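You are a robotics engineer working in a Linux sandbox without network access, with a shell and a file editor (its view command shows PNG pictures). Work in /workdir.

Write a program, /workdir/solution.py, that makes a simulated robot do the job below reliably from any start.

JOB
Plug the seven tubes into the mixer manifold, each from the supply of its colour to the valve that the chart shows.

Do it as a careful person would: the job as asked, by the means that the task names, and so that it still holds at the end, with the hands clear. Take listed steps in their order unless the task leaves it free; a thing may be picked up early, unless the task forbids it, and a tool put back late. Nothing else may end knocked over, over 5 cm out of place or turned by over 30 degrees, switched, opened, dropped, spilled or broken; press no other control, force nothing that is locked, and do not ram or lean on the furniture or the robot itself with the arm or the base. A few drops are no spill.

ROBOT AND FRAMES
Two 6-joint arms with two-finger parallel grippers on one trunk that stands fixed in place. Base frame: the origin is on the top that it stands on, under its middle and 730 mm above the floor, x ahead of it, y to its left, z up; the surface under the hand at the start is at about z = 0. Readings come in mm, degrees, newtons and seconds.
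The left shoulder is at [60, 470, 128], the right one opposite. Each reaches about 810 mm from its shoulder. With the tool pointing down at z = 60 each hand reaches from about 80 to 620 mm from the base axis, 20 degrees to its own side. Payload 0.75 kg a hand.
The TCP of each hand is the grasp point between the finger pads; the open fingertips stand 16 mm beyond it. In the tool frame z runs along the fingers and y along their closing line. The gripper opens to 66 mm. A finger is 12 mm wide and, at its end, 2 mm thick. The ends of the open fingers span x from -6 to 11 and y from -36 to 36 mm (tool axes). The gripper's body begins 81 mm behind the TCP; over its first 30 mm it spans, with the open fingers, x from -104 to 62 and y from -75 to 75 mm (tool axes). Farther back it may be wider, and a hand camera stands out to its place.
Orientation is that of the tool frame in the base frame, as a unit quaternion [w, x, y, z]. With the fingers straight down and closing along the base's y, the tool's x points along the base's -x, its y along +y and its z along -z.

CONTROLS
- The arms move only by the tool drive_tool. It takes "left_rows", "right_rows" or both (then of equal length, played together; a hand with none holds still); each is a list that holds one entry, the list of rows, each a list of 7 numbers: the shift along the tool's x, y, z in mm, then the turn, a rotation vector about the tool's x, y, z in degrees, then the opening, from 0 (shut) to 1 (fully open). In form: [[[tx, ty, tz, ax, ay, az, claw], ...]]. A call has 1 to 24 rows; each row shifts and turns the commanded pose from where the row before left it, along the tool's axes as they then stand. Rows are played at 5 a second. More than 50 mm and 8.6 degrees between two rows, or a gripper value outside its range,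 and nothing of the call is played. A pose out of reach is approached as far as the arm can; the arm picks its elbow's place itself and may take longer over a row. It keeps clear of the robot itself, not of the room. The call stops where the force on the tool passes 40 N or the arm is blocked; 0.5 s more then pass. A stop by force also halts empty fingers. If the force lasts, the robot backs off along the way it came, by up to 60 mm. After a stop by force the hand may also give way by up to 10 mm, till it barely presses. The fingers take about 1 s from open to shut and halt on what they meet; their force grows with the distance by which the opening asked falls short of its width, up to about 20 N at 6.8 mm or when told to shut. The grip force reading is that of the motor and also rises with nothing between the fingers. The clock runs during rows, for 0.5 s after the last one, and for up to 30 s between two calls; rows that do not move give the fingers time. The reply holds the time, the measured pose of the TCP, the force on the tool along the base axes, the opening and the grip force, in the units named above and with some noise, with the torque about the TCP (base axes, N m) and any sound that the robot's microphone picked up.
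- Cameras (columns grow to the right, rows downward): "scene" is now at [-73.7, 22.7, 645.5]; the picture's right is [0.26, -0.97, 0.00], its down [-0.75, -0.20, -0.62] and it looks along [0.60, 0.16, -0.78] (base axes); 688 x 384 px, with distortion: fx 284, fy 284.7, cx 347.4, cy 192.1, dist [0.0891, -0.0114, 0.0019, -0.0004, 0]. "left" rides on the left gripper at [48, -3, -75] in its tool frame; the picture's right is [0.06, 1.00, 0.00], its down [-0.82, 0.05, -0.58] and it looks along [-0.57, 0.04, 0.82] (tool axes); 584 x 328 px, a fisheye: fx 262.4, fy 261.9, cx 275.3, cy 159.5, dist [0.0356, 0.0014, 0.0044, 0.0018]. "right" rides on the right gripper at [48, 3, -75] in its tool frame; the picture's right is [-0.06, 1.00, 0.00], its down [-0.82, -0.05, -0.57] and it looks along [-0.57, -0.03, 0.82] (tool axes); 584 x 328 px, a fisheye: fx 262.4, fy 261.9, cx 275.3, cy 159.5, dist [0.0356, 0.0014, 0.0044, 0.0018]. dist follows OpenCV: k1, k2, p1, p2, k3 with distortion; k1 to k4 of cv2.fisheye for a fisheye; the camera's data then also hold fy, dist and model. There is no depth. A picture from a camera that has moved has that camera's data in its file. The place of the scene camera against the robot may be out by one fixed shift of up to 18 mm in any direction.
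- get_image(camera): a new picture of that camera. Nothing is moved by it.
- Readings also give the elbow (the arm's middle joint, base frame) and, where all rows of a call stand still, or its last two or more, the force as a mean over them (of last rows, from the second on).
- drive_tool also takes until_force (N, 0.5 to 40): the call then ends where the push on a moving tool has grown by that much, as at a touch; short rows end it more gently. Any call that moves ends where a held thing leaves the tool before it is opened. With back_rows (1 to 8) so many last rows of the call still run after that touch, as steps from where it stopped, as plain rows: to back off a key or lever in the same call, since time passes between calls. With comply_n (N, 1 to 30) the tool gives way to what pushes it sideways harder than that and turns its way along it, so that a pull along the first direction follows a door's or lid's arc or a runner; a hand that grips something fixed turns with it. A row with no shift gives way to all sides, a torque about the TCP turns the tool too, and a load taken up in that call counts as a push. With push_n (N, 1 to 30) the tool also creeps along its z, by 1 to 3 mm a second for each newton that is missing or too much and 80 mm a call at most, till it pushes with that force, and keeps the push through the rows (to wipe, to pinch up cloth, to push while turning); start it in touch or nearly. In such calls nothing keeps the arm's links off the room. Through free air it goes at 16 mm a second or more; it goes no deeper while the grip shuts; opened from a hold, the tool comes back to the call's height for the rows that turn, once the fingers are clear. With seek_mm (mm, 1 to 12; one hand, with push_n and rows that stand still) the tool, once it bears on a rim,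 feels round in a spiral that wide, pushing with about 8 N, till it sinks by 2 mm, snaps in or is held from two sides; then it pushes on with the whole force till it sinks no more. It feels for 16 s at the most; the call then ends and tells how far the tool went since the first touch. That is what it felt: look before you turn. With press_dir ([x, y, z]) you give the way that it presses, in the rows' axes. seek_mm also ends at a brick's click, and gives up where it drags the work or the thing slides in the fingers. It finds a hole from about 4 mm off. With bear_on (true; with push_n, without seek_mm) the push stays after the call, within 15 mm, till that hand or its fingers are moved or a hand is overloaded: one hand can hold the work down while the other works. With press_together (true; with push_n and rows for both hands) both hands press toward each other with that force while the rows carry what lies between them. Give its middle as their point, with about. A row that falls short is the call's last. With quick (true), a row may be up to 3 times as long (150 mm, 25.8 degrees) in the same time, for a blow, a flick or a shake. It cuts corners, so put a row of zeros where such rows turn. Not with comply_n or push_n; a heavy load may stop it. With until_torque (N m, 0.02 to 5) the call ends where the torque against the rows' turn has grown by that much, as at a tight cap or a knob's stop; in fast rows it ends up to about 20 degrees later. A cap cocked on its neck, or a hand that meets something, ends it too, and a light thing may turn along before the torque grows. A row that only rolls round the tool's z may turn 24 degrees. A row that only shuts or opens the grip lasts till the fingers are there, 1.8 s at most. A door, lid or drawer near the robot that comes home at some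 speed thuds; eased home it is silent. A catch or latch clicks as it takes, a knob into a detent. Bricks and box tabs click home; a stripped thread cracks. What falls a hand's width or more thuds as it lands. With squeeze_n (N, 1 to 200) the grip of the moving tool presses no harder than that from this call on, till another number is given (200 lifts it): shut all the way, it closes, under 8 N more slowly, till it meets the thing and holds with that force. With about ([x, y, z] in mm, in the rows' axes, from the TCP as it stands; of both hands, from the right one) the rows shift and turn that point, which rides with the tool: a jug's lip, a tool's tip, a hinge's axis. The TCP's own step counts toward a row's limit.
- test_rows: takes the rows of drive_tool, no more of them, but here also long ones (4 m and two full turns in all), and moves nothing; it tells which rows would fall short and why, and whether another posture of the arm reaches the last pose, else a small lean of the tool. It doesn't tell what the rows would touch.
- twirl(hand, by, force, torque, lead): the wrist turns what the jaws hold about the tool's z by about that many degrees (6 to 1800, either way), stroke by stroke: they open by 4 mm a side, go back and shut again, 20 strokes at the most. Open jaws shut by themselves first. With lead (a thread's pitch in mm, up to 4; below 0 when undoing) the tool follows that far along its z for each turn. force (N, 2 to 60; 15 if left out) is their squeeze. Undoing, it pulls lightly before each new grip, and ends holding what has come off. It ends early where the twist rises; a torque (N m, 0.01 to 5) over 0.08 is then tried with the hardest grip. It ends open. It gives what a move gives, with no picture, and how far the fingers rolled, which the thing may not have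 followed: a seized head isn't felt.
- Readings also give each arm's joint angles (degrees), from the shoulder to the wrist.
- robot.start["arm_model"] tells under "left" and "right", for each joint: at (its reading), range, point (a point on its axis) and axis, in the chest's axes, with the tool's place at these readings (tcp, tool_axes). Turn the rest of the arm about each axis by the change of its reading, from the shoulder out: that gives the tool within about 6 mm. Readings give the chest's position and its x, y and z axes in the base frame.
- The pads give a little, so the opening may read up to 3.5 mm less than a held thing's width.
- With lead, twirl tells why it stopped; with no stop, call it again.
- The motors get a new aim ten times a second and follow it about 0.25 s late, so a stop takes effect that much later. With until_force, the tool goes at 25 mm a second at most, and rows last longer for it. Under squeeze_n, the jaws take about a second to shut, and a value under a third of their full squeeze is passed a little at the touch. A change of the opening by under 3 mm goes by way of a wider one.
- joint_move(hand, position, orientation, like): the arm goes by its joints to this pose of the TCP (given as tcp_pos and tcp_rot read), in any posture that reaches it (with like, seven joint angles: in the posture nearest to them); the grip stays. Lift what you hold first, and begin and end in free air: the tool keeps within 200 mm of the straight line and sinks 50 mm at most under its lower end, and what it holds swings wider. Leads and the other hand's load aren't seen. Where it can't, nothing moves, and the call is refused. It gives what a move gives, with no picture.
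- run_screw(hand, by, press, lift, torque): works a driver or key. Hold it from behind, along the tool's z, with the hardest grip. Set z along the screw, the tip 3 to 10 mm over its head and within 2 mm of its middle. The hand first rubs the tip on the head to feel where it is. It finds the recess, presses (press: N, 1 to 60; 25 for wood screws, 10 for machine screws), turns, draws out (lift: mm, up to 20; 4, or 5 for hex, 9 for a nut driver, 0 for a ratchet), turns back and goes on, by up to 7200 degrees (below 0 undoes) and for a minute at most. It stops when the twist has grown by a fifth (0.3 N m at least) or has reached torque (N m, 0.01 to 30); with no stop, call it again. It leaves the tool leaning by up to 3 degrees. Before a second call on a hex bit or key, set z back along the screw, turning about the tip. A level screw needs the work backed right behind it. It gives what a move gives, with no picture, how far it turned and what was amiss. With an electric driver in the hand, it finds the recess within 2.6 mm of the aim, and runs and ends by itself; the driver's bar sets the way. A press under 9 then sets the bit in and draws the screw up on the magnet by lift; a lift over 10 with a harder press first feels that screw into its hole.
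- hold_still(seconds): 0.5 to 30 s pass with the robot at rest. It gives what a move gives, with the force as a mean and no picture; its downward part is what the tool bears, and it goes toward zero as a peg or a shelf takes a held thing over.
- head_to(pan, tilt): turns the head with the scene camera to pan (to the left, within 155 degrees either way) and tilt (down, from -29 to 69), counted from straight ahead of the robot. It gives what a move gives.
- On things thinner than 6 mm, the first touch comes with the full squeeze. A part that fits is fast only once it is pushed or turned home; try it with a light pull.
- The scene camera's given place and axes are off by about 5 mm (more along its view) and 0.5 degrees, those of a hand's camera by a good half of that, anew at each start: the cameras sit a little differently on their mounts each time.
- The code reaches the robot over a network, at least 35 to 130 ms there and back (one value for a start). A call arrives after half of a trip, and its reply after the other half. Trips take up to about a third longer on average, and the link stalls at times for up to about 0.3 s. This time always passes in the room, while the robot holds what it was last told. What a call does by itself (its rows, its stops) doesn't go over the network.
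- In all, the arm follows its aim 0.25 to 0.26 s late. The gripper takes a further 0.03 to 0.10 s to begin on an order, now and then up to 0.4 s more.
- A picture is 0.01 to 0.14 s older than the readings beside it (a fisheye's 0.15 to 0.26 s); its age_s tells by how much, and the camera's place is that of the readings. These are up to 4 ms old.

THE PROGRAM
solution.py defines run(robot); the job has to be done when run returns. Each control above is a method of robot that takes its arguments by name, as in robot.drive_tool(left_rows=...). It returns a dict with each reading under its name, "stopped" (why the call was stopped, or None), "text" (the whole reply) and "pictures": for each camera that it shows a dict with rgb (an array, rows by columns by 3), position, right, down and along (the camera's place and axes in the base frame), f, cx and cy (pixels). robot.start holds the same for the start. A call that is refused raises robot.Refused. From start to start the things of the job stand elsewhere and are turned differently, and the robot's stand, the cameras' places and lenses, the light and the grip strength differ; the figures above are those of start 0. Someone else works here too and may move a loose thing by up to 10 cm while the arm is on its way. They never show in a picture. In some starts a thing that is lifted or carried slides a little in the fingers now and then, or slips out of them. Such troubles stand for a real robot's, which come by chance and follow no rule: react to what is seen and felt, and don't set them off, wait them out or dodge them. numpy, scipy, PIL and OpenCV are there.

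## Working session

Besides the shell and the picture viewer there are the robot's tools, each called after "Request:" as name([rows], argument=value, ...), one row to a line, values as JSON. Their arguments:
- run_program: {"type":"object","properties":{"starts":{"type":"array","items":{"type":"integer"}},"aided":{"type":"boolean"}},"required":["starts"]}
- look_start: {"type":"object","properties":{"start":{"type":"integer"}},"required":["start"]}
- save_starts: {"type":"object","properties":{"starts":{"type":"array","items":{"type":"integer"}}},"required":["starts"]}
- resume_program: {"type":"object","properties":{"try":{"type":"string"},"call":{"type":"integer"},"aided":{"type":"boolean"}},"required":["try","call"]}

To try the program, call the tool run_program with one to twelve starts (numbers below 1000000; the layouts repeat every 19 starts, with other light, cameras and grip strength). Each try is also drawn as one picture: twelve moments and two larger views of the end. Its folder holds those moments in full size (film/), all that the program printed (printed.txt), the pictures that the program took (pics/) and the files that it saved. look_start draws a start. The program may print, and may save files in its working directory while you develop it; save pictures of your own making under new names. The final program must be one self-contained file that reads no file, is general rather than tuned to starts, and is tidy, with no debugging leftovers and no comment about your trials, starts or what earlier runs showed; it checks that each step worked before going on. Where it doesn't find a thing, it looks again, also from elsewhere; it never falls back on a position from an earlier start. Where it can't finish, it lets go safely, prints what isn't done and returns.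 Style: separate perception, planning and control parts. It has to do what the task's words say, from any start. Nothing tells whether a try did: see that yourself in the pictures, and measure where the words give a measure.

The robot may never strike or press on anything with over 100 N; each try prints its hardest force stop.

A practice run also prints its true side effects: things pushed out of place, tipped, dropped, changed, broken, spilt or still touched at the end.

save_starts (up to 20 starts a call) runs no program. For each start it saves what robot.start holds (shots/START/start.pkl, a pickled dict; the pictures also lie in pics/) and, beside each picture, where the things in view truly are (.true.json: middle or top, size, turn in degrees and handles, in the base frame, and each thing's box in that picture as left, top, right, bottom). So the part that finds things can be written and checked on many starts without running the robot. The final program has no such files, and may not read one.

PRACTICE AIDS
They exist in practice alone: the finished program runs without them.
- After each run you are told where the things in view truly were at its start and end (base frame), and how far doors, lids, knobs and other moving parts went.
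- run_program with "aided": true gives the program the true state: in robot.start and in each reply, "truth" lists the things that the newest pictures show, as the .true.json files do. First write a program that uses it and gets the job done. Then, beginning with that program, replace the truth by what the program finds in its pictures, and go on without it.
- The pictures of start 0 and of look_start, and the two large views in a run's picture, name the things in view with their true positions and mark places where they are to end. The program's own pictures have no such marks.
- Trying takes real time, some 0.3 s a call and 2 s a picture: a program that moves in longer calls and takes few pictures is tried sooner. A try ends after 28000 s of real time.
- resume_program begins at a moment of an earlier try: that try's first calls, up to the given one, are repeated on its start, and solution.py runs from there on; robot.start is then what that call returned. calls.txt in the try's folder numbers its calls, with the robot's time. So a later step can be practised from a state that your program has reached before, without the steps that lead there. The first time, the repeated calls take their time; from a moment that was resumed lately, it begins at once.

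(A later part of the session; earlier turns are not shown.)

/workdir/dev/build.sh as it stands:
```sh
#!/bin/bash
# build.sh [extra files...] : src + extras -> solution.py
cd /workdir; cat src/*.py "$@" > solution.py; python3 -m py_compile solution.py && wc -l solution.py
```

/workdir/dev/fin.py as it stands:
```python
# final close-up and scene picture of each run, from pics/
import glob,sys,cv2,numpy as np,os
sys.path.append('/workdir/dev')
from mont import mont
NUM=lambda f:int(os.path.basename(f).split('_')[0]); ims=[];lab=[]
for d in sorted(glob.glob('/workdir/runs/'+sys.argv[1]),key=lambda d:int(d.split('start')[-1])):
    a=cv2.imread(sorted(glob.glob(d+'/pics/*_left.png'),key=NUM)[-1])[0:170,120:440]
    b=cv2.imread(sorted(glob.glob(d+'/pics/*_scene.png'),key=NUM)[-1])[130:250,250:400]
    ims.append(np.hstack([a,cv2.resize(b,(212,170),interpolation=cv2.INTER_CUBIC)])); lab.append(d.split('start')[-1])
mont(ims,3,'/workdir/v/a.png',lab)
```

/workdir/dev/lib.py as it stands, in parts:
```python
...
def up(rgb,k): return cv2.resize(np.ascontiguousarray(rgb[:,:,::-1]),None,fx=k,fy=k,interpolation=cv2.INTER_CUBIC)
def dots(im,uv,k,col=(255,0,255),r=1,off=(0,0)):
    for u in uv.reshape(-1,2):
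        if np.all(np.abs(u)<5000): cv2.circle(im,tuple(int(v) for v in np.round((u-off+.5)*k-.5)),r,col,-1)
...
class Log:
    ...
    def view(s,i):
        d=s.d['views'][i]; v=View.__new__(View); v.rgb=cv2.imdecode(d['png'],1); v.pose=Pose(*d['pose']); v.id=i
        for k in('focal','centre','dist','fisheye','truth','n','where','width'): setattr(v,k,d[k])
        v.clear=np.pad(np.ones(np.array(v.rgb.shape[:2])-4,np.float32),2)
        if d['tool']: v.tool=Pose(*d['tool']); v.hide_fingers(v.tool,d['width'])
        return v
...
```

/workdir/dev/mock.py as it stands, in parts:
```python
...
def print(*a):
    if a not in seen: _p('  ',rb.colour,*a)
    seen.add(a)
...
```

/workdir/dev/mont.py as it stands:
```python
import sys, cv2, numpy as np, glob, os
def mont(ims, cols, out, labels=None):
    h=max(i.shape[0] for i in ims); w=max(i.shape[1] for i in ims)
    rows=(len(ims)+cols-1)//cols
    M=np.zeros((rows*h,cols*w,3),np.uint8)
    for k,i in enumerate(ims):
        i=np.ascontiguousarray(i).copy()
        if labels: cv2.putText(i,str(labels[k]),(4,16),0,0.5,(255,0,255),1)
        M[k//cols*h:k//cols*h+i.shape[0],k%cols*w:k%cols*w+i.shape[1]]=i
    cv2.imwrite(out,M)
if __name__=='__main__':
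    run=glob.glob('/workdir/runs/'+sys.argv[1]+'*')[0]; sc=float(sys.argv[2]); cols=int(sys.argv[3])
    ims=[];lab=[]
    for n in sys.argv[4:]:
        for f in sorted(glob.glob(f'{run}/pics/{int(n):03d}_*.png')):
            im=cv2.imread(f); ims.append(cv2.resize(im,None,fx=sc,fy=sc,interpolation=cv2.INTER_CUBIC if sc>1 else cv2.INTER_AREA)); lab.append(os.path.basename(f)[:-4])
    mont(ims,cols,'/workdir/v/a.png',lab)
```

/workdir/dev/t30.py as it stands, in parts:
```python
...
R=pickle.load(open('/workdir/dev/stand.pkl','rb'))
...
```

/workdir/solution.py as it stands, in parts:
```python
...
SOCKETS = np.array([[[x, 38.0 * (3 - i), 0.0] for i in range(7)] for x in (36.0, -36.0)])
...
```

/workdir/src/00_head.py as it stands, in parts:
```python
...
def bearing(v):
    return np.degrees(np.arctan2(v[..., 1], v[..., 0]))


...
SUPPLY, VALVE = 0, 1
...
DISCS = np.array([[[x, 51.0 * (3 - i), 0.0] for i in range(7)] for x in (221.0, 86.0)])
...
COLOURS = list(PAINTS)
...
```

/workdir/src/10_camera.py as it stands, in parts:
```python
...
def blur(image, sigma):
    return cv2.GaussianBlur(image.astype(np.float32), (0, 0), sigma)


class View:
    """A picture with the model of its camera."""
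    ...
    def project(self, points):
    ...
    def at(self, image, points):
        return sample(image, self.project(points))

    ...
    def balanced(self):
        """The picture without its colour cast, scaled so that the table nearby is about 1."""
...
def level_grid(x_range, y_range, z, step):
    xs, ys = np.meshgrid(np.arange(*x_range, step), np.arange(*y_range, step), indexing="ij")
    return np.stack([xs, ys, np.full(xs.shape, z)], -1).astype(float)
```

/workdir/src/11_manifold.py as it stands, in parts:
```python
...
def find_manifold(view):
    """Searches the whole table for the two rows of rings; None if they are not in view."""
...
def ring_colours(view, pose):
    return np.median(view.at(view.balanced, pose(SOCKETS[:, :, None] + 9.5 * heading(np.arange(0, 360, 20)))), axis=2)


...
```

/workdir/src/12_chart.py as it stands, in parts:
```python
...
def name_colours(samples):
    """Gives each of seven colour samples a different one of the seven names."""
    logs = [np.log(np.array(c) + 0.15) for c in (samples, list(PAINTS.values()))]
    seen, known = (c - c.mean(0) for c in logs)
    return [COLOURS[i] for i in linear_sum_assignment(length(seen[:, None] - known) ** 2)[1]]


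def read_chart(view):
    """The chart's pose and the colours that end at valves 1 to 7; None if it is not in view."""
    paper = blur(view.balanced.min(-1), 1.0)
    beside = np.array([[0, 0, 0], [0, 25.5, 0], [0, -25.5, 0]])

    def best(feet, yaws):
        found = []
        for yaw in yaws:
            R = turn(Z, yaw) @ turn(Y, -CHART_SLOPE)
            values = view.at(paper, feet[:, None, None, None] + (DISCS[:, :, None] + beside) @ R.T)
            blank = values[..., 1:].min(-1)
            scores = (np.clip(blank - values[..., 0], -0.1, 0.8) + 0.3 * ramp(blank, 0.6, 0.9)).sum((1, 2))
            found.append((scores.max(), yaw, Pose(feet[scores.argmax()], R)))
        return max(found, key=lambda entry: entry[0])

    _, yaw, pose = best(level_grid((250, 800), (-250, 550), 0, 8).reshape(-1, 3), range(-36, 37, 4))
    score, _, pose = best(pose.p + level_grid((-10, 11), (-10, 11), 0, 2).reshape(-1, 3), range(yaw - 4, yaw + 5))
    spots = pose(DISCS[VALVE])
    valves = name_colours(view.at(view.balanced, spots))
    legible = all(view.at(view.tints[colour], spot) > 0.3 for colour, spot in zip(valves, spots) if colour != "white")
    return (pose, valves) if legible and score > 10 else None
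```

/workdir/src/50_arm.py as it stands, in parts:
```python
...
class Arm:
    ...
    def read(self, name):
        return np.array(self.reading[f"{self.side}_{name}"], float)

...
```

```bash
cd /workdir && cat > dev/t114.py <<'E'
exec(open('dev/lib.py').read())
def load(f):
    p=json.load(open(f[:-3]+'json')); p['rgb']=cv2.imread(f)[:,:,::-1]; return View(p)
def firsts(d,n=2): return sorted(glob.glob(d+'/pics/*_scene.png'),key=lambda f:int(os.path.basename(f).split('_')[0]))[1:1+n]
if __name__=='__main__':
    ims=[]
    for f in firsts('runs/069_start857717',3):
        v=load(f); r=read_chart(v); print(f,r and (r[0].p,bearing(r[0].R[:,0]),r[1]))
        P=r[0]; paper=blur(v.balanced.min(-1),1.0)
        ys=np.arange(4.5,-4.6,-.5)*51
        for x in (221,86): print(v.at(paper,P([[x,y,0] for y in ys])))
        print(name_colours(v.at(v.balanced,P(DISCS[0]))))
        c=np.round(v.project(P((150,0,0)))).astype(int)-[100,75]; c=np.maximum(c,0)
        im=up(v.rgb[c[1]:c[1]+150,c[0]:c[0]+200],3); dots(im,v.project(P(DISCS)),3,r=2,off=c); ims.append(im)
    cv2.imwrite('v/b.png',np.hstack(ims))
E
python3 dev/t114.py; grep -n "room.chart\|\.valves\|read_chart" src/60_job.py | head; ls -d runs/* | wc -l; ls runs/*/pics/008_scene.png | wc -l
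```

```text
runs/069_start857717/pics/008_scene.png (array([576., 120.,   0.]), np.float64(-1.0), ['green', 'brown', 'yellow', 'blue', 'red', 'orange', 'white'])
[0.95 0.63 1.05 0.97 1.04 0.43 1.03 0.4  1.03 0.34 1.03 0.33 1.07 0.45 1.22 0.8  0.89 0.95 0.98]
[1.05 0.97 0.99 0.54 1.04 0.4  1.06 0.4  1.07 0.32 1.07 0.36 1.09 0.4  1.15 0.92 0.97 1.01 1.03]
['white', 'yellow', 'brown', 'orange', 'blue', 'red', 'green']
runs/069_start857717/pics/048_scene.png (array([576., 120.,   0.]), np.float64(-1.0), ['green', 'brown', 'yellow', 'blue', 'red', 'orange', 'white'])
[0.96 0.64 1.04 0.96 1.04 0.43 1.03 0.4  1.03 0.34 1.04 0.33 1.07 0.45 1.22 0.79 0.89 0.95 0.98]
[1.05 0.97 0.99 0.54 1.04 0.4  1.06 0.4  1.06 0.32 1.07 0.36 1.08 0.4  1.14 0.92 0.98 1.01 1.03]
['white', 'yellow', 'brown', 'orange', 'blue', 'red', 'green']
runs/069_start857717/pics/049_scene.png (array([576., 120.,   0.]), np.float64(-1.0), ['green', 'brown', 'yellow', 'blue', 'red', 'orange', 'white'])
[0.95 0.64 1.04 0.96 1.05 0.43 1.04 0.41 1.03 0.34 1.03 0.33 1.06 0.45 1.22 0.8  0.88 0.95 0.98]
[1.05 0.97 0.99 0.54 1.05 0.4  1.06 0.41 1.06 0.32 1.07 0.36 1.09 0.4  1.15 0.92 0.97 1.01 1.03]
['white', 'yellow', 'brown', 'orange', 'blue', 'red', 'green']
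20:        if self.room.chart is None:
39:            manifold, chart = find_manifold(view), read_chart(view)
44:        room.supplies, room.valves = name_colours(ring_colours(view, manifold)[SUPPLY]), chart[1]
45:        room.manifold, room.chart = Pose(level(manifold.p, MANIFOLD_HEIGHT), manifold.R), chart[0]
50:        room.chart, room.home = (read_chart(view) or chart)[0], room.manifold.p
125:        found = [find_tube(view, colour, room.manifold, room.chart, room.whereabouts(colour))
142:                if tube := find_tube(view, colour, room.manifold, room.chart, room.whereabouts(colour)):
193:        traced = {other.colour: trace_tube(views, other.colour, other.frame, room.manifold, room.chart,
326:        tube = trace_tube(views, colour, place, room.manifold, room.chart)
285
264
```

View /workdir/v/b.png

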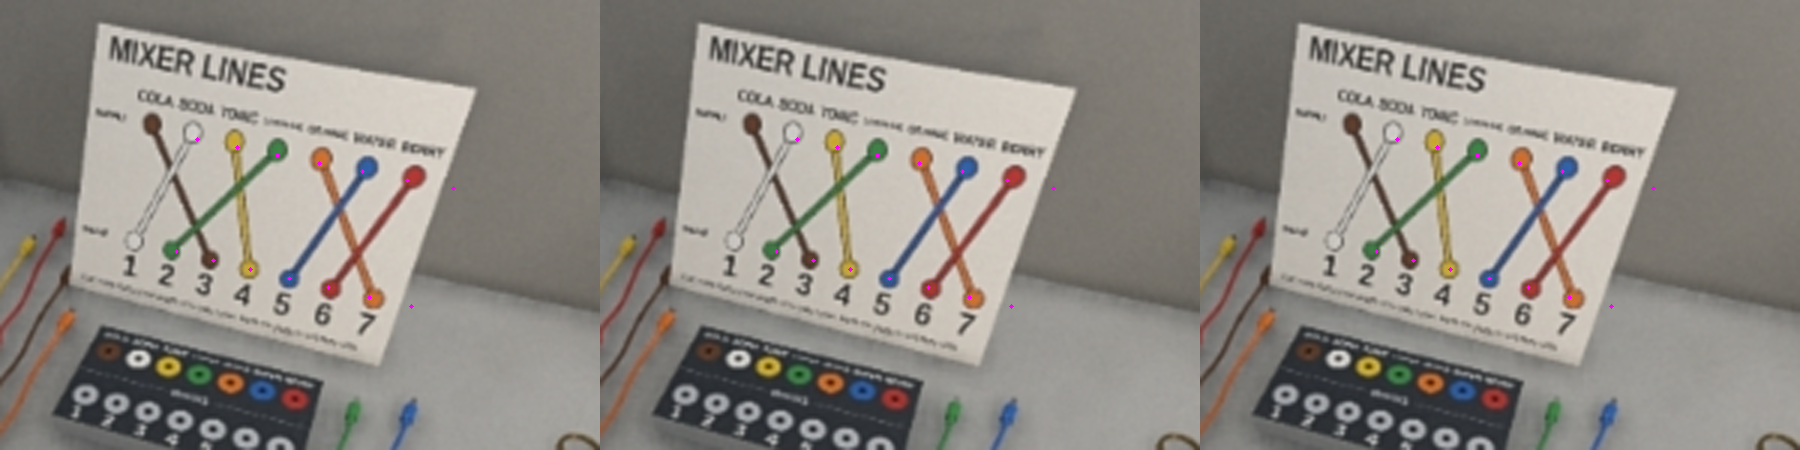

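```bash
cd /workdir && python3 - <<'E'
def rep(p,a,b):
    s=open(p).read(); assert s.count(a)==1,a; open(p,'w').write(s.replace(a,b))
p='src/12_chart.py'
rep(p,'''def read_chart(view):
    """The chart's pose and the colours that end at valves 1 to 7; None if it is not in view."""
''','''def read_chart(view, supplies):
    """The chart's pose and the colours that end at valves 1 to 7; None if it is not in view.

    The grid of discs fits nearly as well a column off, so its upper row has to show the supplies.
    """
''')
s=open(p).read(); i=s.index('    _, yaw, pose = best(level_grid((250')
open(p,'w').write(s[:i]+'''    _, yaw, rough = best(level_grid((250, 800), (-250, 550), 0, 8).reshape(-1, 3), range(-36, 37, 4))
    around = level_grid((-16, 17), (-16, 17), 0, 2).reshape(-1, 3)
    fits = [best(rough(y * Y) + around, range(yaw - 6, yaw + 7)) for y in DISCS[VALVE, 1:-1, 1]]
    for score, _, pose in sorted(fits, key=lambda fit: -fit[0]):
        spots = pose(DISCS)
        upper, lower = map(name_colours, view.at(view.balanced, spots))
        tints = [view.at(view.tints[colour], spot) for colour, spot in zip(lower, spots[VALVE]) if colour != "white"]
        if score > 10 and upper == supplies and min(tints) > 0.3:
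            return pose, lower
    return None
''')
p='src/60_job.py'
rep(p,'''            manifold, chart = find_manifold(view), read_chart(view)
            if manifold and chart:
                break
''','''            if manifold := find_manifold(view):
                supplies = name_colours(ring_colours(view, manifold)[SUPPLY])
                if chart := read_chart(view, supplies):
                    break
''')
rep(p,"room.supplies, room.valves = name_colours(ring_colours(view, manifold)[SUPPLY]), chart[1]","room.supplies, room.valves = supplies, chart[1]")
rep(p,"(read_chart(view) or chart)","(read_chart(view, supplies) or chart)")
E
cat > dev/t115.py <<'E'
exec(open('dev/t114.py').read().split("if __name__")[0])
from multiprocessing import Pool
cv2.setNumThreads(1)
FITS=[]
exec(open('src/12_chart.py').read().replace("    for score, _, pose in sorted","    FITS[:]=fits\n    for score, _, pose in sorted"))
W=['white','green','brown','yellow','blue','red','orange']
def one(f):
    v=load(f); m=find_manifold(v); s=m and name_colours(ring_colours(v,m)[0]); r=m and read_chart(v,s)
    sc=[x[0] for x in FITS]; i=[k for k,x in enumerate(FITS) if r and x[2] is r[0]]
    return f,s==COLOURS,bool(r) and r[1]==W,i and i[0],np.array(sc),r and np.append(r[0].p[:2]-m.p[:2],bearing(r[0].R[:,0]))
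F={}
for d in sorted(glob.glob('runs/*')):
    if os.path.exists(d+'/pics/008_scene.png') and int(d[5:8])>=30: F[int(d.split('start')[1].split('_')[0])]=d+'/pics/008_scene.png'
with Pool(2) as P: R=P.map(one,F.values(),1)
print(len(R),'supplies ok',sum(r[1] for r in R),'valves ok',sum(r[2] for r in R))
for r in R:
    if not(r[1] and r[2]) or r[3]!=2: print(*r)
G=[r for r in R if r[2]]
print('score',np.percentile([r[4][r[3]] for r in G],[0,5,50]),'margin',np.percentile([r[4][r[3]]-np.delete(r[4],r[3]).max() for r in G],[0,5,50]))
print('spread per layout',np.max([np.ptp([r[5] for s,r in zip(F,R) if s%19==k and r[2]],axis=0) for k in range(19)],axis=0))
E
export OMP_NUM_THREADS=1 OPENBLAS_NUM_THREADS=1; time timeout 200 python3 dev/t115.py
```

```text
124 supplies ok 124 valves ok 124
runs/069_start857717/pics/008_scene.png True True 1 [10.8  12.01 11.56 10.93  9.74] [169.62  -8.16   0.  ]
score [12.01 12.46 13.07] margin [0.43 0.52 0.6 ]
spread per layout [26.11  8.19  4.  ]
real	1m37.416s
user	2m53.723s
sys	0m7.704s
```

```bash
cd /workdir && bash dev/build.sh && grep -nE "DBG|pickle|truth|open\(" solution.py; awk 'length>120' solution.py; diff solution.py keep/solution_069.py; cp -r src keep/src_070; cp solution.py keep/solution_070.py; python3 -c "
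import glob
S=[19*(46000+500*i)+l for i,l in enumerate([14,1,6,7,9,11,13,17,0,18,2])]; print(S,[s for s in S if glob.glob('runs/*start%d*'%s)])"
```

```text
1970 solution.py
415,419c415,416
< def read_chart(view, supplies):
<     """The chart's pose and the colours that end at valves 1 to 7; None if it is not in view.
< 
<     The grid of discs fits nearly as well a column off, so its upper row has to show the supplies.
<     """
---
> def read_chart(view):
>     """The chart's pose and the colours that end at valves 1 to 7; None if it is not in view."""
433,442c430,435
<     _, yaw, rough = best(level_grid((250, 800), (-250, 550), 0, 8).reshape(-1, 3), range(-36, 37, 4))
<     around = level_grid((-16, 17), (-16, 17), 0, 2).reshape(-1, 3)
<     fits = [best(rough(y * Y) + around, range(yaw - 6, yaw + 7)) for y in DISCS[VALVE, 1:-1, 1]]
<     for score, _, pose in sorted(fits, key=lambda fit: -fit[0]):
<         spots = pose(DISCS)
<         upper, lower = map(name_colours, view.at(view.balanced, spots))
<         tints = [view.at(view.tints[colour], spot) for colour, spot in zip(lower, spots[VALVE]) if colour != "white"]
<         if score > 10 and upper == supplies and min(tints) > 0.3:
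<             return pose, lower
<     return None
---
>     _, yaw, pose = best(level_grid((250, 800), (-250, 550), 0, 8).reshape(-1, 3), range(-36, 37, 4))
>     score, _, pose = best(pose.p + level_grid((-10, 11), (-10, 11), 0, 2).reshape(-1, 3), range(yaw - 4, yaw + 5))
>     spots = pose(DISCS[VALVE])
>     valves = name_colours(view.at(view.balanced, spots))
>     legible = all(view.at(view.tints[colour], spot) > 0.3 for colour, spot in zip(valves, spots) if colour != "white")
>     return (pose, valves) if legible and score > 10 else None
1489,1492c1482,1484
<             if manifold := find_manifold(view):
<                 supplies = name_colours(ring_colours(view, manifold)[SUPPLY])
<                 if chart := read_chart(view, supplies):
<                     break
---
>             manifold, chart = find_manifold(view), read_chart(view)
>             if manifold and chart:
>                 break
1495c1487
<         room.supplies, room.valves = supplies, chart[1]
---
>         room.supplies, room.valves = name_colours(ring_colours(view, manifold)[SUPPLY]), chart[1]
1501c1493
<         room.chart, room.home = (read_chart(view, supplies) or chart)[0], room.manifold.p
---
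>         room.chart, room.home = (read_chart(view) or chart)[0], room.manifold.p
[874014, 883501, 893006, 902507, 912009, 921511, 931013, 940517, 950000, 959518, 969002] []
```

Request:
run_program(starts=[857717,874014,883501,893006,902507,912009,921511,931013,940517,950000,959518,969002])

```text
start 857717: the program ran to its end; ended at 1135 s after 707 calls; force stops 0; side effects: none; picture: runs/070_start857717/film.png
truly, at the start (base frame, mm): brown tube middle [448.0, 405.0, 5.0]; brown plug middle [327.0, 399.0, 7.0], turned 94.0 degrees; brown plug middle [570.0, 409.0, 7.0], turned 91.0 degrees; white tube middle [261.0, -110.0, 5.0]; white plug middle [140.0, -128.0, 7.0], turned 98.0 degrees; white plug middle [382.0, -93.0, 7.0], turned 98.0 degrees; yellow tube middle [481.0, 481.0, 5.0]; yellow plug middle [359.0, 475.0, 7.0], turned 93.0 degrees; yellow plug middle [603.0, 487.0, 7.0], turned 93.0 degrees; green tube middle [349.0, -2.0, 5.0]; green plug middle [227.0, 1.0, 7.0], turned 89.0 degrees; green plug middle [471.0, -5.0, 7.0], turned 89.0 degrees; orange tube middle [366.0, 370.0, 5.0]; orange plug middle [244.0, 368.0, 7.0], turned 91.0 degrees; orange plug middle [488.0, 373.0, 7.0], turned 91.0 degrees; blue tube middle [369.0, -52.0, 5.0]
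truly, at the end (base frame, mm): brown tube middle [401.0, 251.0, 105.0]; brown plug middle [366.0, 212.0, 40.0], turned -156.0 degrees; brown plug middle [436.0, 289.0, 40.0], turned -37.0 degrees; white tube middle [398.0, 268.0, 105.0]; white plug middle [437.0, 251.0, 40.0], turned -177.0 degrees; white plug middle [364.0, 287.0, 40.0], turned 0.0 degrees; yellow tube middle [405.0, 195.0, 106.0]; yellow plug middle [367.0, 173.0, 40.0], turned -146.0 degrees; yellow plug middle [438.0, 213.0, 40.0], turned -44.0 degrees; green tube middle [405.0, 211.0, 103.0]; green plug middle [439.0, 175.0, 40.0], turned -175.0 degrees; green plug middle [365.0, 250.0, 40.0], turned -125.0 degrees; orange tube middle [406.0, 100.0, 105.0]; orange plug middle [371.0, 60.0, 40.0], turned -134.0 degrees; orange plug middle [440.0, 137.0, 40.0], turned -39.0 degrees; blue tube middle [401.0, 117.0, 105.0]
Setback: the fingers missed the white plug.
All seven tubes are plugged in as the chart shows.

start 874014: the program ran to its end; ended at 1268 s after 794 calls; force stops 0; side effects: none; picture: runs/070_start874014/film.png
truly, at the start (base frame, mm): brown tube middle [288.0, 309.0, 30.0]; brown plug middle [224.0, 210.0, 11.0], turned 138.0 degrees; brown plug middle [355.0, 407.0, 11.0], turned 152.0 degrees; white tube middle [405.0, -131.0, 5.0]; white plug middle [284.0, -126.0, 7.0], turned 87.0 degrees; white plug middle [527.0, -137.0, 7.0], turned 87.0 degrees; yellow tube middle [307.0, 474.0, 5.0]; yellow plug middle [192.0, 433.0, 7.0], turned 110.0 degrees; yellow plug middle [422.0, 516.0, 7.0], turned 110.0 degrees; green tube middle [375.0, 18.0, 24.0]; green plug middle [266.0, 69.0, 43.0], turned 67.0 degrees; green plug middle [486.0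, -30.0, 9.0], turned 69.0 degrees; orange tube middle [382.0, 397.0, 5.0]; orange plug middle [261.0, 406.0, 8.0], turned 84.0 degrees; orange plug middle [504.0, 390.0, 7.0], turned 88.0 degrees; blue tube middle [362.0, 10.0, 4.0]
truly, at the end (base frame, mm): brown tube middle [351.0, 285.0, 105.0]; brown plug middle [312.0, 247.0, 41.0], turned 150.0 degrees; brown plug middle [387.0, 320.0, 40.0], turned 1.0 degrees; white tube middle [347.0, 302.0, 105.0]; white plug middle [386.0, 282.0, 41.0], turned 179.0 degrees; white plug middle [314.0, 323.0, 40.0], turned -23.0 degrees; yellow tube middle [349.0, 228.0, 106.0]; yellow plug middle [310.0, 209.0, 40.0], turned 170.0 degrees; yellow plug middle [384.0, 244.0, 41.0], turned -44.0 degrees; green tube middle [352.0, 246.0, 103.0]; green plug middle [382.0, 206.0, 40.0], turned -180.0 degrees; green plug middle [313.0, 285.0, 40.0], turned 14.0 degrees; orange tube middle [344.0, 133.0, 105.0]; orange plug middle [306.0, 96.0, 40.0], turned -179.0 degrees; orange plug middle [380.0, 168.0, 40.0], turned 2.0 degrees; blue tube middle [341.0, 149.0, 105.0]
All seven tubes are plugged in as the chart shows.

start 883501: the program ran to its end; ended at 1124 s after 685 calls; force stops 0; side effects: none; picture: runs/070_start883501/film.png
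truly, at the start (base frame, mm): brown tube middle [455.0, 437.0, 5.0]; brown plug middle [335.0, 417.0, 7.0], turned 98.0 degrees; brown plug middle [575.0, 462.0, 7.0], turned 102.0 degrees; white tube middle [505.0, -88.0, 5.0]; white plug middle [386.0, -116.0, 7.0], turned 101.0 degrees; white plug middle [621.0, -52.0, 7.0], turned 109.0 degrees; yellow tube middle [294.0, 508.0, 6.0]; yellow plug middle [214.0, 416.0, 7.0], turned 140.0 degrees; yellow plug middle [381.0, 593.0, 7.0], turned 133.0 degrees; green tube middle [324.0, -5.0, 5.0]; green plug middle [209.0, -44.0, 7.0], turned 111.0 degrees; green plug middle [442.0, 27.0, 7.0], turned 103.0 degrees; orange tube middle [304.0, 340.0, 5.0]; orange plug middle [189.0, 302.0, 7.0], turned 108.0 degrees; orange plug middle [420.0, 379.0, 7.0], turned 108.0 degrees; blue tube middle [409.0, -25.0, 5.0]
truly, at the end (base frame, mm): brown tube middle [339.0, 260.0, 105.0]; brown plug middle [304.0, 219.0, 41.0], turned -163.0 degrees; brown plug middle [372.0, 299.0, 41.0], turned -44.0 degrees; white tube middle [333.0, 277.0, 106.0]; white plug middle [374.0, 261.0, 41.0], turned -179.0 degrees; white plug middle [300.0, 295.0, 40.0], turned -76.0 degrees; yellow tube middle [344.0, 203.0, 107.0]; yellow plug middle [306.0, 181.0, 40.0], turned 135.0 degrees; yellow plug middle [377.0, 223.0, 41.0], turned 1.0 degrees; green tube middle [343.0, 221.0, 104.0]; green plug middle [379.0, 185.0, 41.0], turned -134.0 degrees; green plug middle [302.0, 257.0, 41.0], turned -46.0 degrees; orange tube middle [348.0, 110.0, 105.0]; orange plug middle [314.0, 68.0, 41.0], turned -177.0 degrees; orange plug middle [381.0, 147.0, 40.0], turned 1.0 degrees; blue tube middle [343.0, 125.0, 105.0]
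All seven tubes are plugged in as the chart shows.

start 893006: the program ran to its end; ended at 1104 s after 670 calls; force stops 0; side effects: none; picture: runs/070_start893006/film.png
truly, at the start (base frame, mm): brown tube middle [385.0, 415.0, 5.0]; brown plug middle [263.0, 415.0, 7.0], turned 90.0 degrees; brown plug middle [507.0, 415.0, 7.0], turned 90.0 degrees; white tube middle [422.0, -111.0, 5.0]; white plug middle [301.0, -96.0, 7.0], turned 83.0 degrees; white plug middle [543.0, -127.0, 7.0], turned 83.0 degrees; yellow tube middle [307.0, 477.0, 5.0]; yellow plug middle [191.0, 438.0, 7.0], turned 108.0 degrees; yellow plug middle [423.0, 514.0, 7.0], turned 108.0 degrees; green tube middle [358.0, -5.0, 5.0]; green plug middle [236.0, -7.0, 7.0], turned 91.0 degrees; green plug middle [480.0, -3.0, 7.0], turned 91.0 degrees; orange tube middle [388.0, 354.0, 5.0]; orange plug middle [266.0, 348.0, 7.0], turned 92.0 degrees; orange plug middle [510.0, 359.0, 7.0], turned 92.0 degrees; blue tube middle [463.0, -74.0, 5.0]
truly, at the end (base frame, mm): brown tube middle [434.0, 263.0, 105.0]; brown plug middle [395.0, 226.0, 40.0], turned -117.0 degrees; brown plug middle [473.0, 295.0, 40.0], turned -24.0 degrees; white tube middle [432.0, 279.0, 105.0]; white plug middle [470.0, 257.0, 40.0], turned -161.0 degrees; white plug middle [401.0, 302.0, 40.0], turned -21.0 degrees; yellow tube middle [431.0, 206.0, 106.0]; yellow plug middle [391.0, 188.0, 40.0], turned 169.0 degrees; yellow plug middle [467.0, 220.0, 40.0], turned -30.0 degrees; green tube middle [434.0, 223.0, 103.0]; green plug middle [464.0, 182.0, 40.0], turned -165.0 degrees; green plug middle [398.0, 264.0, 40.0], turned -13.0 degrees; orange tube middle [422.0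, 110.0, 105.0]; orange plug middle [382.0, 75.0, 40.0], turned -103.0 degrees; orange plug middle [460.0, 143.0, 40.0], turned -78.0 degrees; blue tube middle [418.0, 129.0, 106.0]
All seven tubes are plugged in as the chart shows.

start 902507: the program ran to its end; ended at 1058 s after 667 calls; force stops 0; side effects: none; picture: runs/070_start902507/film.png
truly, at the start (base frame, mm): brown tube middle [308.0, 441.0, 11.0]; brown plug middle [200.0, 497.0, 11.0], turned 25.0 degrees; brown plug middle [419.0, 391.0, 9.0], turned 50.0 degrees; white tube middle [358.0, -98.0, 5.0]; white plug middle [236.0, -103.0, 7.0], turned 93.0 degrees; white plug middle [480.0, -92.0, 7.0], turned 93.0 degrees; yellow tube middle [313.0, 441.0, 6.0]; yellow plug middle [205.0, 384.0, 7.0], turned 119.0 degrees; yellow plug middle [420.0, 498.0, 7.0], turned 117.0 degrees; green tube middle [303.0, 39.0, 5.0]; green plug middle [193.0, 92.0, 7.0], turned 61.0 degrees; green plug middle [418.0, -2.0, 7.0], turned 74.0 degrees; orange tube middle [450.0, 389.0, 5.0]; orange plug middle [330.0, 367.0, 7.0], turned 99.0 degrees; orange plug middle [569.0, 414.0, 7.0], turned 102.0 degrees; blue tube middle [460.0, -73.0, 5.0]
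truly, at the end (base frame, mm): brown tube middle [376.0, 266.0, 104.0]; brown plug middle [338.0, 227.0, 40.0], turned -175.0 degrees; brown plug middle [411.0, 301.0, 40.0], turned -42.0 degrees; white tube middle [372.0, 283.0, 105.0]; white plug middle [411.0, 264.0, 40.0], turned 180.0 degrees; white plug middle [339.0, 303.0, 40.0], turned -9.0 degrees; yellow tube middle [374.0, 209.0, 106.0]; yellow plug middle [337.0, 189.0, 40.0], turned -135.0 degrees; yellow plug middle [410.0, 226.0, 40.0], turned -42.0 degrees; green tube middle [377.0, 227.0, 103.0]; green plug middle [409.0, 188.0, 41.0], turned 134.0 degrees; green plug middle [338.0, 265.0, 40.0], turned 44.0 degrees; orange tube middle [372.0, 114.0, 106.0]; orange plug middle [334.0, 76.0, 41.0], turned -134.0 degrees; orange plug middle [407.0, 149.0, 41.0], turned -42.0 degrees; blue tube middle [369.0, 131.0, 105.0]
All seven tubes are plugged in as the chart shows.

start 912009: the program ran to its end; ended at 1009 s after 644 calls; force stops 0; side effects: none; picture: runs/070_start912009/film.png
truly, at the start (base frame, mm): brown tube middle [268.0, 371.0, 5.0]; brown plug middle [147.0, 356.0, 7.0], turned 97.0 degrees; brown plug middle [389.0, 387.0, 7.0], turned 97.0 degrees; white tube middle [457.0, -84.0, 5.0]; white plug middle [335.0, -87.0, 7.0], turned 91.0 degrees; white plug middle [579.0, -81.0, 7.0], turned 91.0 degrees; yellow tube middle [333.0, 509.0, 5.0]; yellow plug middle [211.0, 511.0, 7.0], turned 89.0 degrees; yellow plug middle [455.0, 506.0, 7.0], turned 89.0 degrees; green tube middle [372.0, 9.0, 5.0]; green plug middle [250.0, 3.0, 7.0], turned 93.0 degrees; green plug middle [493.0, 15.0, 7.0], turned 93.0 degrees; orange tube middle [352.0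, 402.0, 5.0]; orange plug middle [232.0, 421.0, 7.0], turned 81.0 degrees; orange plug middle [473.0, 384.0, 7.0], turned 81.0 degrees; blue tube middle [266.0, -49.0, 5.0]
truly, at the end (base frame, mm): brown tube middle [355.0, 263.0, 104.0]; brown plug middle [309.0, 235.0, 40.0], turned -180.0 degrees; brown plug middle [399.0, 289.0, 40.0], turned -44.0 degrees; white tube middle [354.0, 280.0, 105.0]; white plug middle [389.0, 253.0, 41.0], turned -180.0 degrees; white plug middle [329.0, 309.0, 40.0], turned -34.0 degrees; yellow tube middle [341.0, 208.0, 106.0]; yellow plug middle [299.0, 199.0, 40.0], turned -135.0 degrees; yellow plug middle [379.0, 216.0, 40.0], turned -45.0 degrees; green tube middle [347.0, 225.0, 104.0]; green plug middle [369.0, 180.0, 41.0], turned -136.0 degrees; green plug middle [319.0, 272.0, 40.0], turned -34.0 degrees; orange tube middle [315.0, 116.0, 105.0]; orange plug middle [270.0, 89.0, 40.0], turned -104.0 degrees; orange plug middle [358.0, 142.0, 40.0], turned -89.0 degrees; blue tube middle [315.0, 135.0, 105.0]
All seven tubes are plugged in as the chart shows.

start 921511: the program ran to its end; ended at 1045 s after 671 calls; force stops 0; side effects: none; picture: runs/070_start921511/film.png
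truly, at the start (base frame, mm): brown tube middle [319.0, 376.0, 5.0]; brown plug middle [221.0, 303.0, 7.0], turned 127.0 degrees; brown plug middle [418.0, 446.0, 7.0], turned 124.0 degrees; white tube middle [451.0, -126.0, 5.0]; white plug middle [334.0, -92.0, 7.0], turned 74.0 degrees; white plug middle [568.0, -160.0, 7.0], turned 74.0 degrees; yellow tube middle [469.0, 476.0, 5.0]; yellow plug middle [347.0, 475.0, 7.0], turned 90.0 degrees; yellow plug middle [591.0, 477.0, 7.0], turned 90.0 degrees; green tube middle [307.0, 13.0, 5.0]; green plug middle [185.0, 16.0, 7.0], turned 89.0 degrees; green plug middle [429.0, 11.0, 7.0], turned 89.0 degrees; orange tube middle [353.0, 419.0, 9.0]; orange plug middle [263.0, 502.0, 7.0], turned -134.0 degrees; orange plug middle [449.0, 346.0, 7.0], turned -126.0 degrees; blue tube middle [297.0, -42.0, 5.0]
truly, at the end (base frame, mm): brown tube middle [370.0, 271.0, 105.0]; brown plug middle [334.0, 232.0, 41.0], turned -176.0 degrees; brown plug middle [404.0, 309.0, 40.0], turned -44.0 degrees; white tube middle [365.0, 288.0, 105.0]; white plug middle [405.0, 271.0, 40.0], turned 180.0 degrees; white plug middle [332.0, 308.0, 41.0], turned -32.0 degrees; yellow tube middle [371.0, 215.0, 106.0]; yellow plug middle [334.0, 194.0, 41.0], turned 174.0 degrees; yellow plug middle [406.0, 233.0, 40.0], turned -43.0 degrees; green tube middle [373.0, 233.0, 103.0]; green plug middle [407.0, 195.0, 40.0], turned 134.0 degrees; green plug middle [333.0, 270.0, 40.0], turned 51.0 degrees; orange tube middle [374.0, 118.0, 105.0]; orange plug middle [337.0, 80.0, 40.0], turned -89.0 degrees; orange plug middle [407.0, 157.0, 40.0], turned -87.0 degrees; blue tube middle [368.0, 137.0, 105.0]
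All seven tubes are plugged in as the chart shows.

start 931013: the program ran to its end; ended at 1163 s after 747 calls; force stops 0; side effects: none; picture: runs/070_start931013/film.png
truly, at the start (base frame, mm): brown tube middle [363.0, 417.0, 5.0]; brown plug middle [241.0, 416.0, 7.0], turned 90.0 degrees; brown plug middle [485.0, 418.0, 7.0], turned 90.0 degrees; white tube middle [324.0, -92.0, 5.0]; white plug middle [202.0, -94.0, 7.0], turned 91.0 degrees; white plug middle [446.0, -90.0, 7.0], turned 91.0 degrees; yellow tube middle [306.0, 489.0, 5.0]; yellow plug middle [187.0, 460.0, 7.0], turned 104.0 degrees; yellow plug middle [424.0, 518.0, 7.0], turned 104.0 degrees; green tube middle [476.0, -20.0, 8.0]; green plug middle [355.0, -27.0, 8.0], turned 92.0 degrees; green plug middle [598.0, -14.0, 7.0], turned 93.0 degrees; orange tube middle [337.0, 346.0, 5.0]; orange plug middle [217.0, 323.0, 7.0], turned 101.0 degrees; orange plug middle [456.0, 370.0, 7.0], turned 101.0 degrees; blue tube middle [326.0, 11.0, 5.0]
truly, at the end (base frame, mm): brown tube middle [363.0, 270.0, 104.0]; brown plug middle [330.0, 228.0, 40.0], turned -142.0 degrees; brown plug middle [394.0, 311.0, 40.0], turned -44.0 degrees; white tube middle [356.0, 287.0, 105.0]; white plug middle [398.0, 273.0, 40.0], turned 179.0 degrees; white plug middle [321.0, 304.0, 41.0], turned -8.0 degrees; yellow tube middle [370.0, 214.0, 106.0]; yellow plug middle [334.0, 190.0, 40.0], turned -164.0 degrees; yellow plug middle [402.0, 235.0, 40.0], turned -45.0 degrees; green tube middle [369.0, 231.0, 103.0]; green plug middle [406.0, 198.0, 40.0], turned -137.0 degrees; green plug middle [326.0, 266.0, 40.0], turned -41.0 degrees; orange tube middle [380.0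, 115.0, 105.0]; orange plug middle [346.0, 77.0, 40.0], turned 47.0 degrees; orange plug middle [410.0, 159.0, 40.0], turned 136.0 degrees; blue tube middle [372.0, 135.0, 105.0]
All seven tubes are plugged in as the chart shows.

start 940517: the program ran to its end; ended at 1085 s after 708 calls; force stops 0; side effects: none; picture: runs/070_start940517/film.png
truly, at the start (base frame, mm): brown tube middle [525.0, 453.0, 7.0]; brown plug middle [407.0, 484.0, 8.0], turned 74.0 degrees; brown plug middle [644.0, 426.0, 7.0], turned 78.0 degrees; white tube middle [335.0, -122.0, 5.0]; white plug middle [218.0, -158.0, 7.0], turned 107.0 degrees; white plug middle [451.0, -86.0, 7.0], turned 107.0 degrees; yellow tube middle [299.0, 489.0, 5.0]; yellow plug middle [179.0, 468.0, 7.0], turned 100.0 degrees; yellow plug middle [420.0, 510.0, 7.0], turned 99.0 degrees; green tube middle [313.0, -11.0, 5.0]; green plug middle [191.0, -15.0, 7.0], turned 92.0 degrees; green plug middle [435.0, -7.0, 7.0], turned 92.0 degrees; orange tube middle [550.0, 445.0, 12.0]; orange plug middle [464.0, 358.0, 8.0], turned -135.0 degrees; orange plug middle [642.0, 523.0, 8.0], turned 40.0 degrees; blue tube middle [467.0, -63.0, 5.0]
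truly, at the end (base frame, mm): brown tube middle [424.0, 263.0, 105.0]; brown plug middle [382.0, 229.0, 41.0], turned 139.0 degrees; brown plug middle [464.0, 294.0, 40.0], turned 15.0 degrees; white tube middle [421.0, 281.0, 105.0]; white plug middle [459.0, 257.0, 41.0], turned -166.0 degrees; white plug middle [393.0, 304.0, 40.0], turned -18.0 degrees; yellow tube middle [418.0, 206.0, 106.0]; yellow plug middle [377.0, 191.0, 40.0], turned 169.0 degrees; yellow plug middle [454.0, 219.0, 41.0], turned -35.0 degrees; green tube middle [422.0, 224.0, 103.0]; green plug middle [449.0, 182.0, 40.0], turned -172.0 degrees; green plug middle [387.0, 267.0, 41.0], turned -12.0 degrees; orange tube middle [402.0, 114.0, 104.0]; orange plug middle [362.0, 79.0, 40.0], turned 173.0 degrees; orange plug middle [443.0, 144.0, 40.0], turned 6.0 degrees; blue tube middle [396.0, 128.0, 105.0]
All seven tubes are plugged in as the chart shows.

start 950000: the program ran to its end; ended at 1080 s after 654 calls; force stops 0; side effects: none; picture: runs/070_start950000/film.png
truly, at the start (base frame, mm): brown tube middle [448.0, 405.0, 5.0]; brown plug middle [327.0, 399.0, 7.0], turned 94.0 degrees; brown plug middle [570.0, 409.0, 7.0], turned 91.0 degrees; white tube middle [261.0, -110.0, 5.0]; white plug middle [140.0, -128.0, 7.0], turned 98.0 degrees; white plug middle [382.0, -93.0, 7.0], turned 98.0 degrees; yellow tube middle [481.0, 481.0, 5.0]; yellow plug middle [359.0, 475.0, 7.0], turned 93.0 degrees; yellow plug middle [603.0, 487.0, 7.0], turned 93.0 degrees; green tube middle [349.0, -2.0, 5.0]; green plug middle [227.0, 1.0, 7.0], turned 89.0 degrees; green plug middle [471.0, -5.0, 7.0], turned 89.0 degrees; orange tube middle [366.0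, 370.0, 5.0]; orange plug middle [244.0, 368.0, 7.0], turned 91.0 degrees; orange plug middle [488.0, 373.0, 7.0], turned 91.0 degrees; blue tube middle [369.0, -52.0, 5.0]
truly, at the end (base frame, mm): brown tube middle [401.0, 252.0, 104.0]; brown plug middle [366.0, 212.0, 40.0], turned -151.0 degrees; brown plug middle [436.0, 289.0, 40.0], turned -39.0 degrees; white tube middle [397.0, 270.0, 105.0]; white plug middle [437.0, 252.0, 40.0], turned -175.0 degrees; white plug middle [363.0, 287.0, 40.0], turned 0.0 degrees; yellow tube middle [405.0, 194.0, 106.0]; yellow plug middle [367.0, 173.0, 40.0], turned -156.0 degrees; yellow plug middle [438.0, 213.0, 41.0], turned -43.0 degrees; green tube middle [405.0, 212.0, 104.0]; green plug middle [439.0, 175.0, 41.0], turned -175.0 degrees; green plug middle [365.0, 249.0, 41.0], turned -91.0 degrees; orange tube middle [406.0, 100.0, 105.0]; orange plug middle [371.0, 60.0, 40.0], turned -133.0 degrees; orange plug middle [440.0, 137.0, 40.0], turned -37.0 degrees; blue tube middle [401.0, 117.0, 105.0]
All seven tubes are plugged in as the chart shows.

start 959518: the program ran to its end; ended at 1064 s after 693 calls; force stops 0; side effects: none; picture: runs/070_start959518/film.png
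truly, at the start (base frame, mm): brown tube middle [290.0, 395.0, 5.0]; brown plug middle [168.0, 385.0, 7.0], turned 95.0 degrees; brown plug middle [411.0, 405.0, 7.0], turned 95.0 degrees; white tube middle [341.0, -128.0, 5.0]; white plug middle [219.0, -138.0, 7.0], turned 95.0 degrees; white plug middle [462.0, -117.0, 7.0], turned 95.0 degrees; yellow tube middle [419.0, 494.0, 5.0]; yellow plug middle [326.0, 416.0, 7.0], turned 128.0 degrees; yellow plug middle [506.0, 579.0, 7.0], turned 136.0 degrees; green tube middle [347.0, 24.0, 5.0]; green plug middle [226.0, 45.0, 7.0], turned 80.0 degrees; green plug middle [467.0, 2.0, 7.0], turned 80.0 degrees; orange tube middle [353.0, 373.0, 5.0]; orange plug middle [231.0, 367.0, 7.0], turned 93.0 degrees; orange plug middle [475.0, 379.0, 7.0], turned 93.0 degrees; blue tube middle [343.0, -60.0, 5.0]
truly, at the end (base frame, mm): brown tube middle [349.0, 256.0, 105.0]; brown plug middle [317.0, 217.0, 41.0], turned 173.0 degrees; brown plug middle [383.0, 297.0, 40.0], turned -1.0 degrees; white tube middle [345.0, 272.0, 105.0]; white plug middle [386.0, 259.0, 40.0], turned -180.0 degrees; white plug middle [311.0, 292.0, 40.0], turned 18.0 degrees; yellow tube middle [354.0, 201.0, 106.0]; yellow plug middle [319.0, 179.0, 40.0], turned -117.0 degrees; yellow plug middle [389.0, 221.0, 41.0], turned -43.0 degrees; green tube middle [354.0, 216.0, 103.0]; green plug middle [391.0, 184.0, 40.0], turned -43.0 degrees; green plug middle [314.0, 255.0, 40.0], turned -135.0 degrees; orange tube middle [361.0, 106.0, 106.0]; orange plug middle [327.0, 66.0, 40.0], turned -132.0 degrees; orange plug middle [393.0, 145.0, 41.0], turned -44.0 degrees; blue tube middle [355.0, 123.0, 106.0]
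All seven tubes are plugged in as the chart shows.

start 969002: the program ran to its end; ended at 1119 s after 723 calls; force stops 0; side effects: none; picture: runs/070_start969002/film.png
truly, at the start (base frame, mm): brown tube middle [285.0, 392.0, 24.0]; brown plug middle [223.0, 496.0, 8.0], turned -149.0 degrees; brown plug middle [345.0, 287.0, 42.0], turned -151.0 degrees; white tube middle [340.0, -124.0, 5.0]; white plug middle [221.0, -99.0, 7.0], turned 78.0 degrees; white plug middle [460.0, -149.0, 7.0], turned 78.0 degrees; yellow tube middle [305.0, 405.0, 11.0]; yellow plug middle [199.0, 345.0, 8.0], turned -61.0 degrees; yellow plug middle [410.0, 467.0, 7.0], turned -59.0 degrees; green tube middle [389.0, 1.0, 5.0]; green plug middle [267.0, 5.0, 7.0], turned 88.0 degrees; green plug middle [510.0, -3.0, 7.0], turned 88.0 degrees; orange tube middle [367.0, 387.0, 6.0]; orange plug middle [245.0, 392.0, 8.0], turned -4.0 degrees; orange plug middle [489.0, 375.0, 8.0], turned 174.0 degrees; blue tube middle [288.0, -24.0, 5.0]
truly, at the end (base frame, mm): brown tube middle [384.0, 267.0, 105.0]; brown plug middle [415.0, 308.0, 40.0], turned 91.0 degrees; brown plug middle [349.0, 227.0, 41.0], turned 79.0 degrees; white tube middle [377.0, 286.0, 106.0]; white plug middle [418.0, 270.0, 40.0], turned -179.0 degrees; white plug middle [343.0, 302.0, 41.0], turned -6.0 degrees; yellow tube middle [388.0, 212.0, 106.0]; yellow plug middle [352.0, 189.0, 40.0], turned -174.0 degrees; yellow plug middle [421.0, 232.0, 40.0], turned -43.0 degrees; green tube middle [389.0, 230.0, 103.0]; green plug middle [424.0, 194.0, 40.0], turned 178.0 degrees; green plug middle [346.0, 264.0, 40.0], turned 1.0 degrees; orange tube middle [395.0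, 118.0, 105.0]; orange plug middle [362.0, 76.0, 41.0], turned 166.0 degrees; orange plug middle [427.0, 156.0, 40.0], turned 4.0 degrees; blue tube middle [389.0, 133.0, 105.0]
All seven tubes are plugged in as the chart shows.
```

```bash
cd /workdir && python3 dev/fin.py '070*' && cmp solution.py runs/070_start969002/solution.py && cmp solution.py keep/solution_070.py && echo final-is-tested && python3 - <<'E'
exec(open('dev/t114.py').read().split("if __name__")[0])
for d in sorted(glob.glob('runs/070*')):
    fs=firsts(d,10000); v=load(fs[0]); m=find_manifold(v)
    print(d, 'supply 1 at start',m(SOCKETS[0,0])[:2], read_chart(v,COLOURS)[1])
E
```

```text
final-is-tested
runs/070_start857717 supply 1 at start [438.52 293.52] ['white', 'green', 'brown', 'yellow', 'blue', 'red', 'orange']
runs/070_start874014 supply 1 at start [381.46 298.18] ['white', 'green', 'brown', 'yellow', 'blue', 'red', 'orange']
runs/070_start883501 supply 1 at start [368.42 308.97] ['white', 'green', 'brown', 'yellow', 'blue', 'red', 'orange']
runs/070_start893006 supply 1 at start [484.37 300.2 ] ['white', 'green', 'brown', 'yellow', 'blue', 'red', 'orange']
runs/070_start902507 supply 1 at start [413.98 302.48] ['white', 'green', 'brown', 'yellow', 'blue', 'red', 'orange']
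runs/070_start912009 supply 1 at start [388.34 298.08] ['white', 'green', 'brown', 'yellow', 'blue', 'red', 'orange']
runs/070_start921511 supply 1 at start [404.22 307.37] ['white', 'green', 'brown', 'yellow', 'blue', 'red', 'orange']
runs/070_start931013 supply 1 at start [395.83 320.2 ] ['white', 'green', 'brown', 'yellow', 'blue', 'red', 'orange']
runs/070_start940517 supply 1 at start [466.35 302.77] ['white', 'green', 'brown', 'yellow', 'blue', 'red', 'orange']
runs/070_start950000 supply 1 at start [433.42 285.57] ['white', 'green', 'brown', 'yellow', 'blue', 'red', 'orange']
runs/070_start959518 supply 1 at start [381.04 290.73] ['white', 'green', 'brown', 'yellow', 'blue', 'red', 'orange']
runs/070_start969002 supply 1 at start [409.08 314.24] ['white', 'green', 'brown', 'yellow', 'blue', 'red', 'orange']
```

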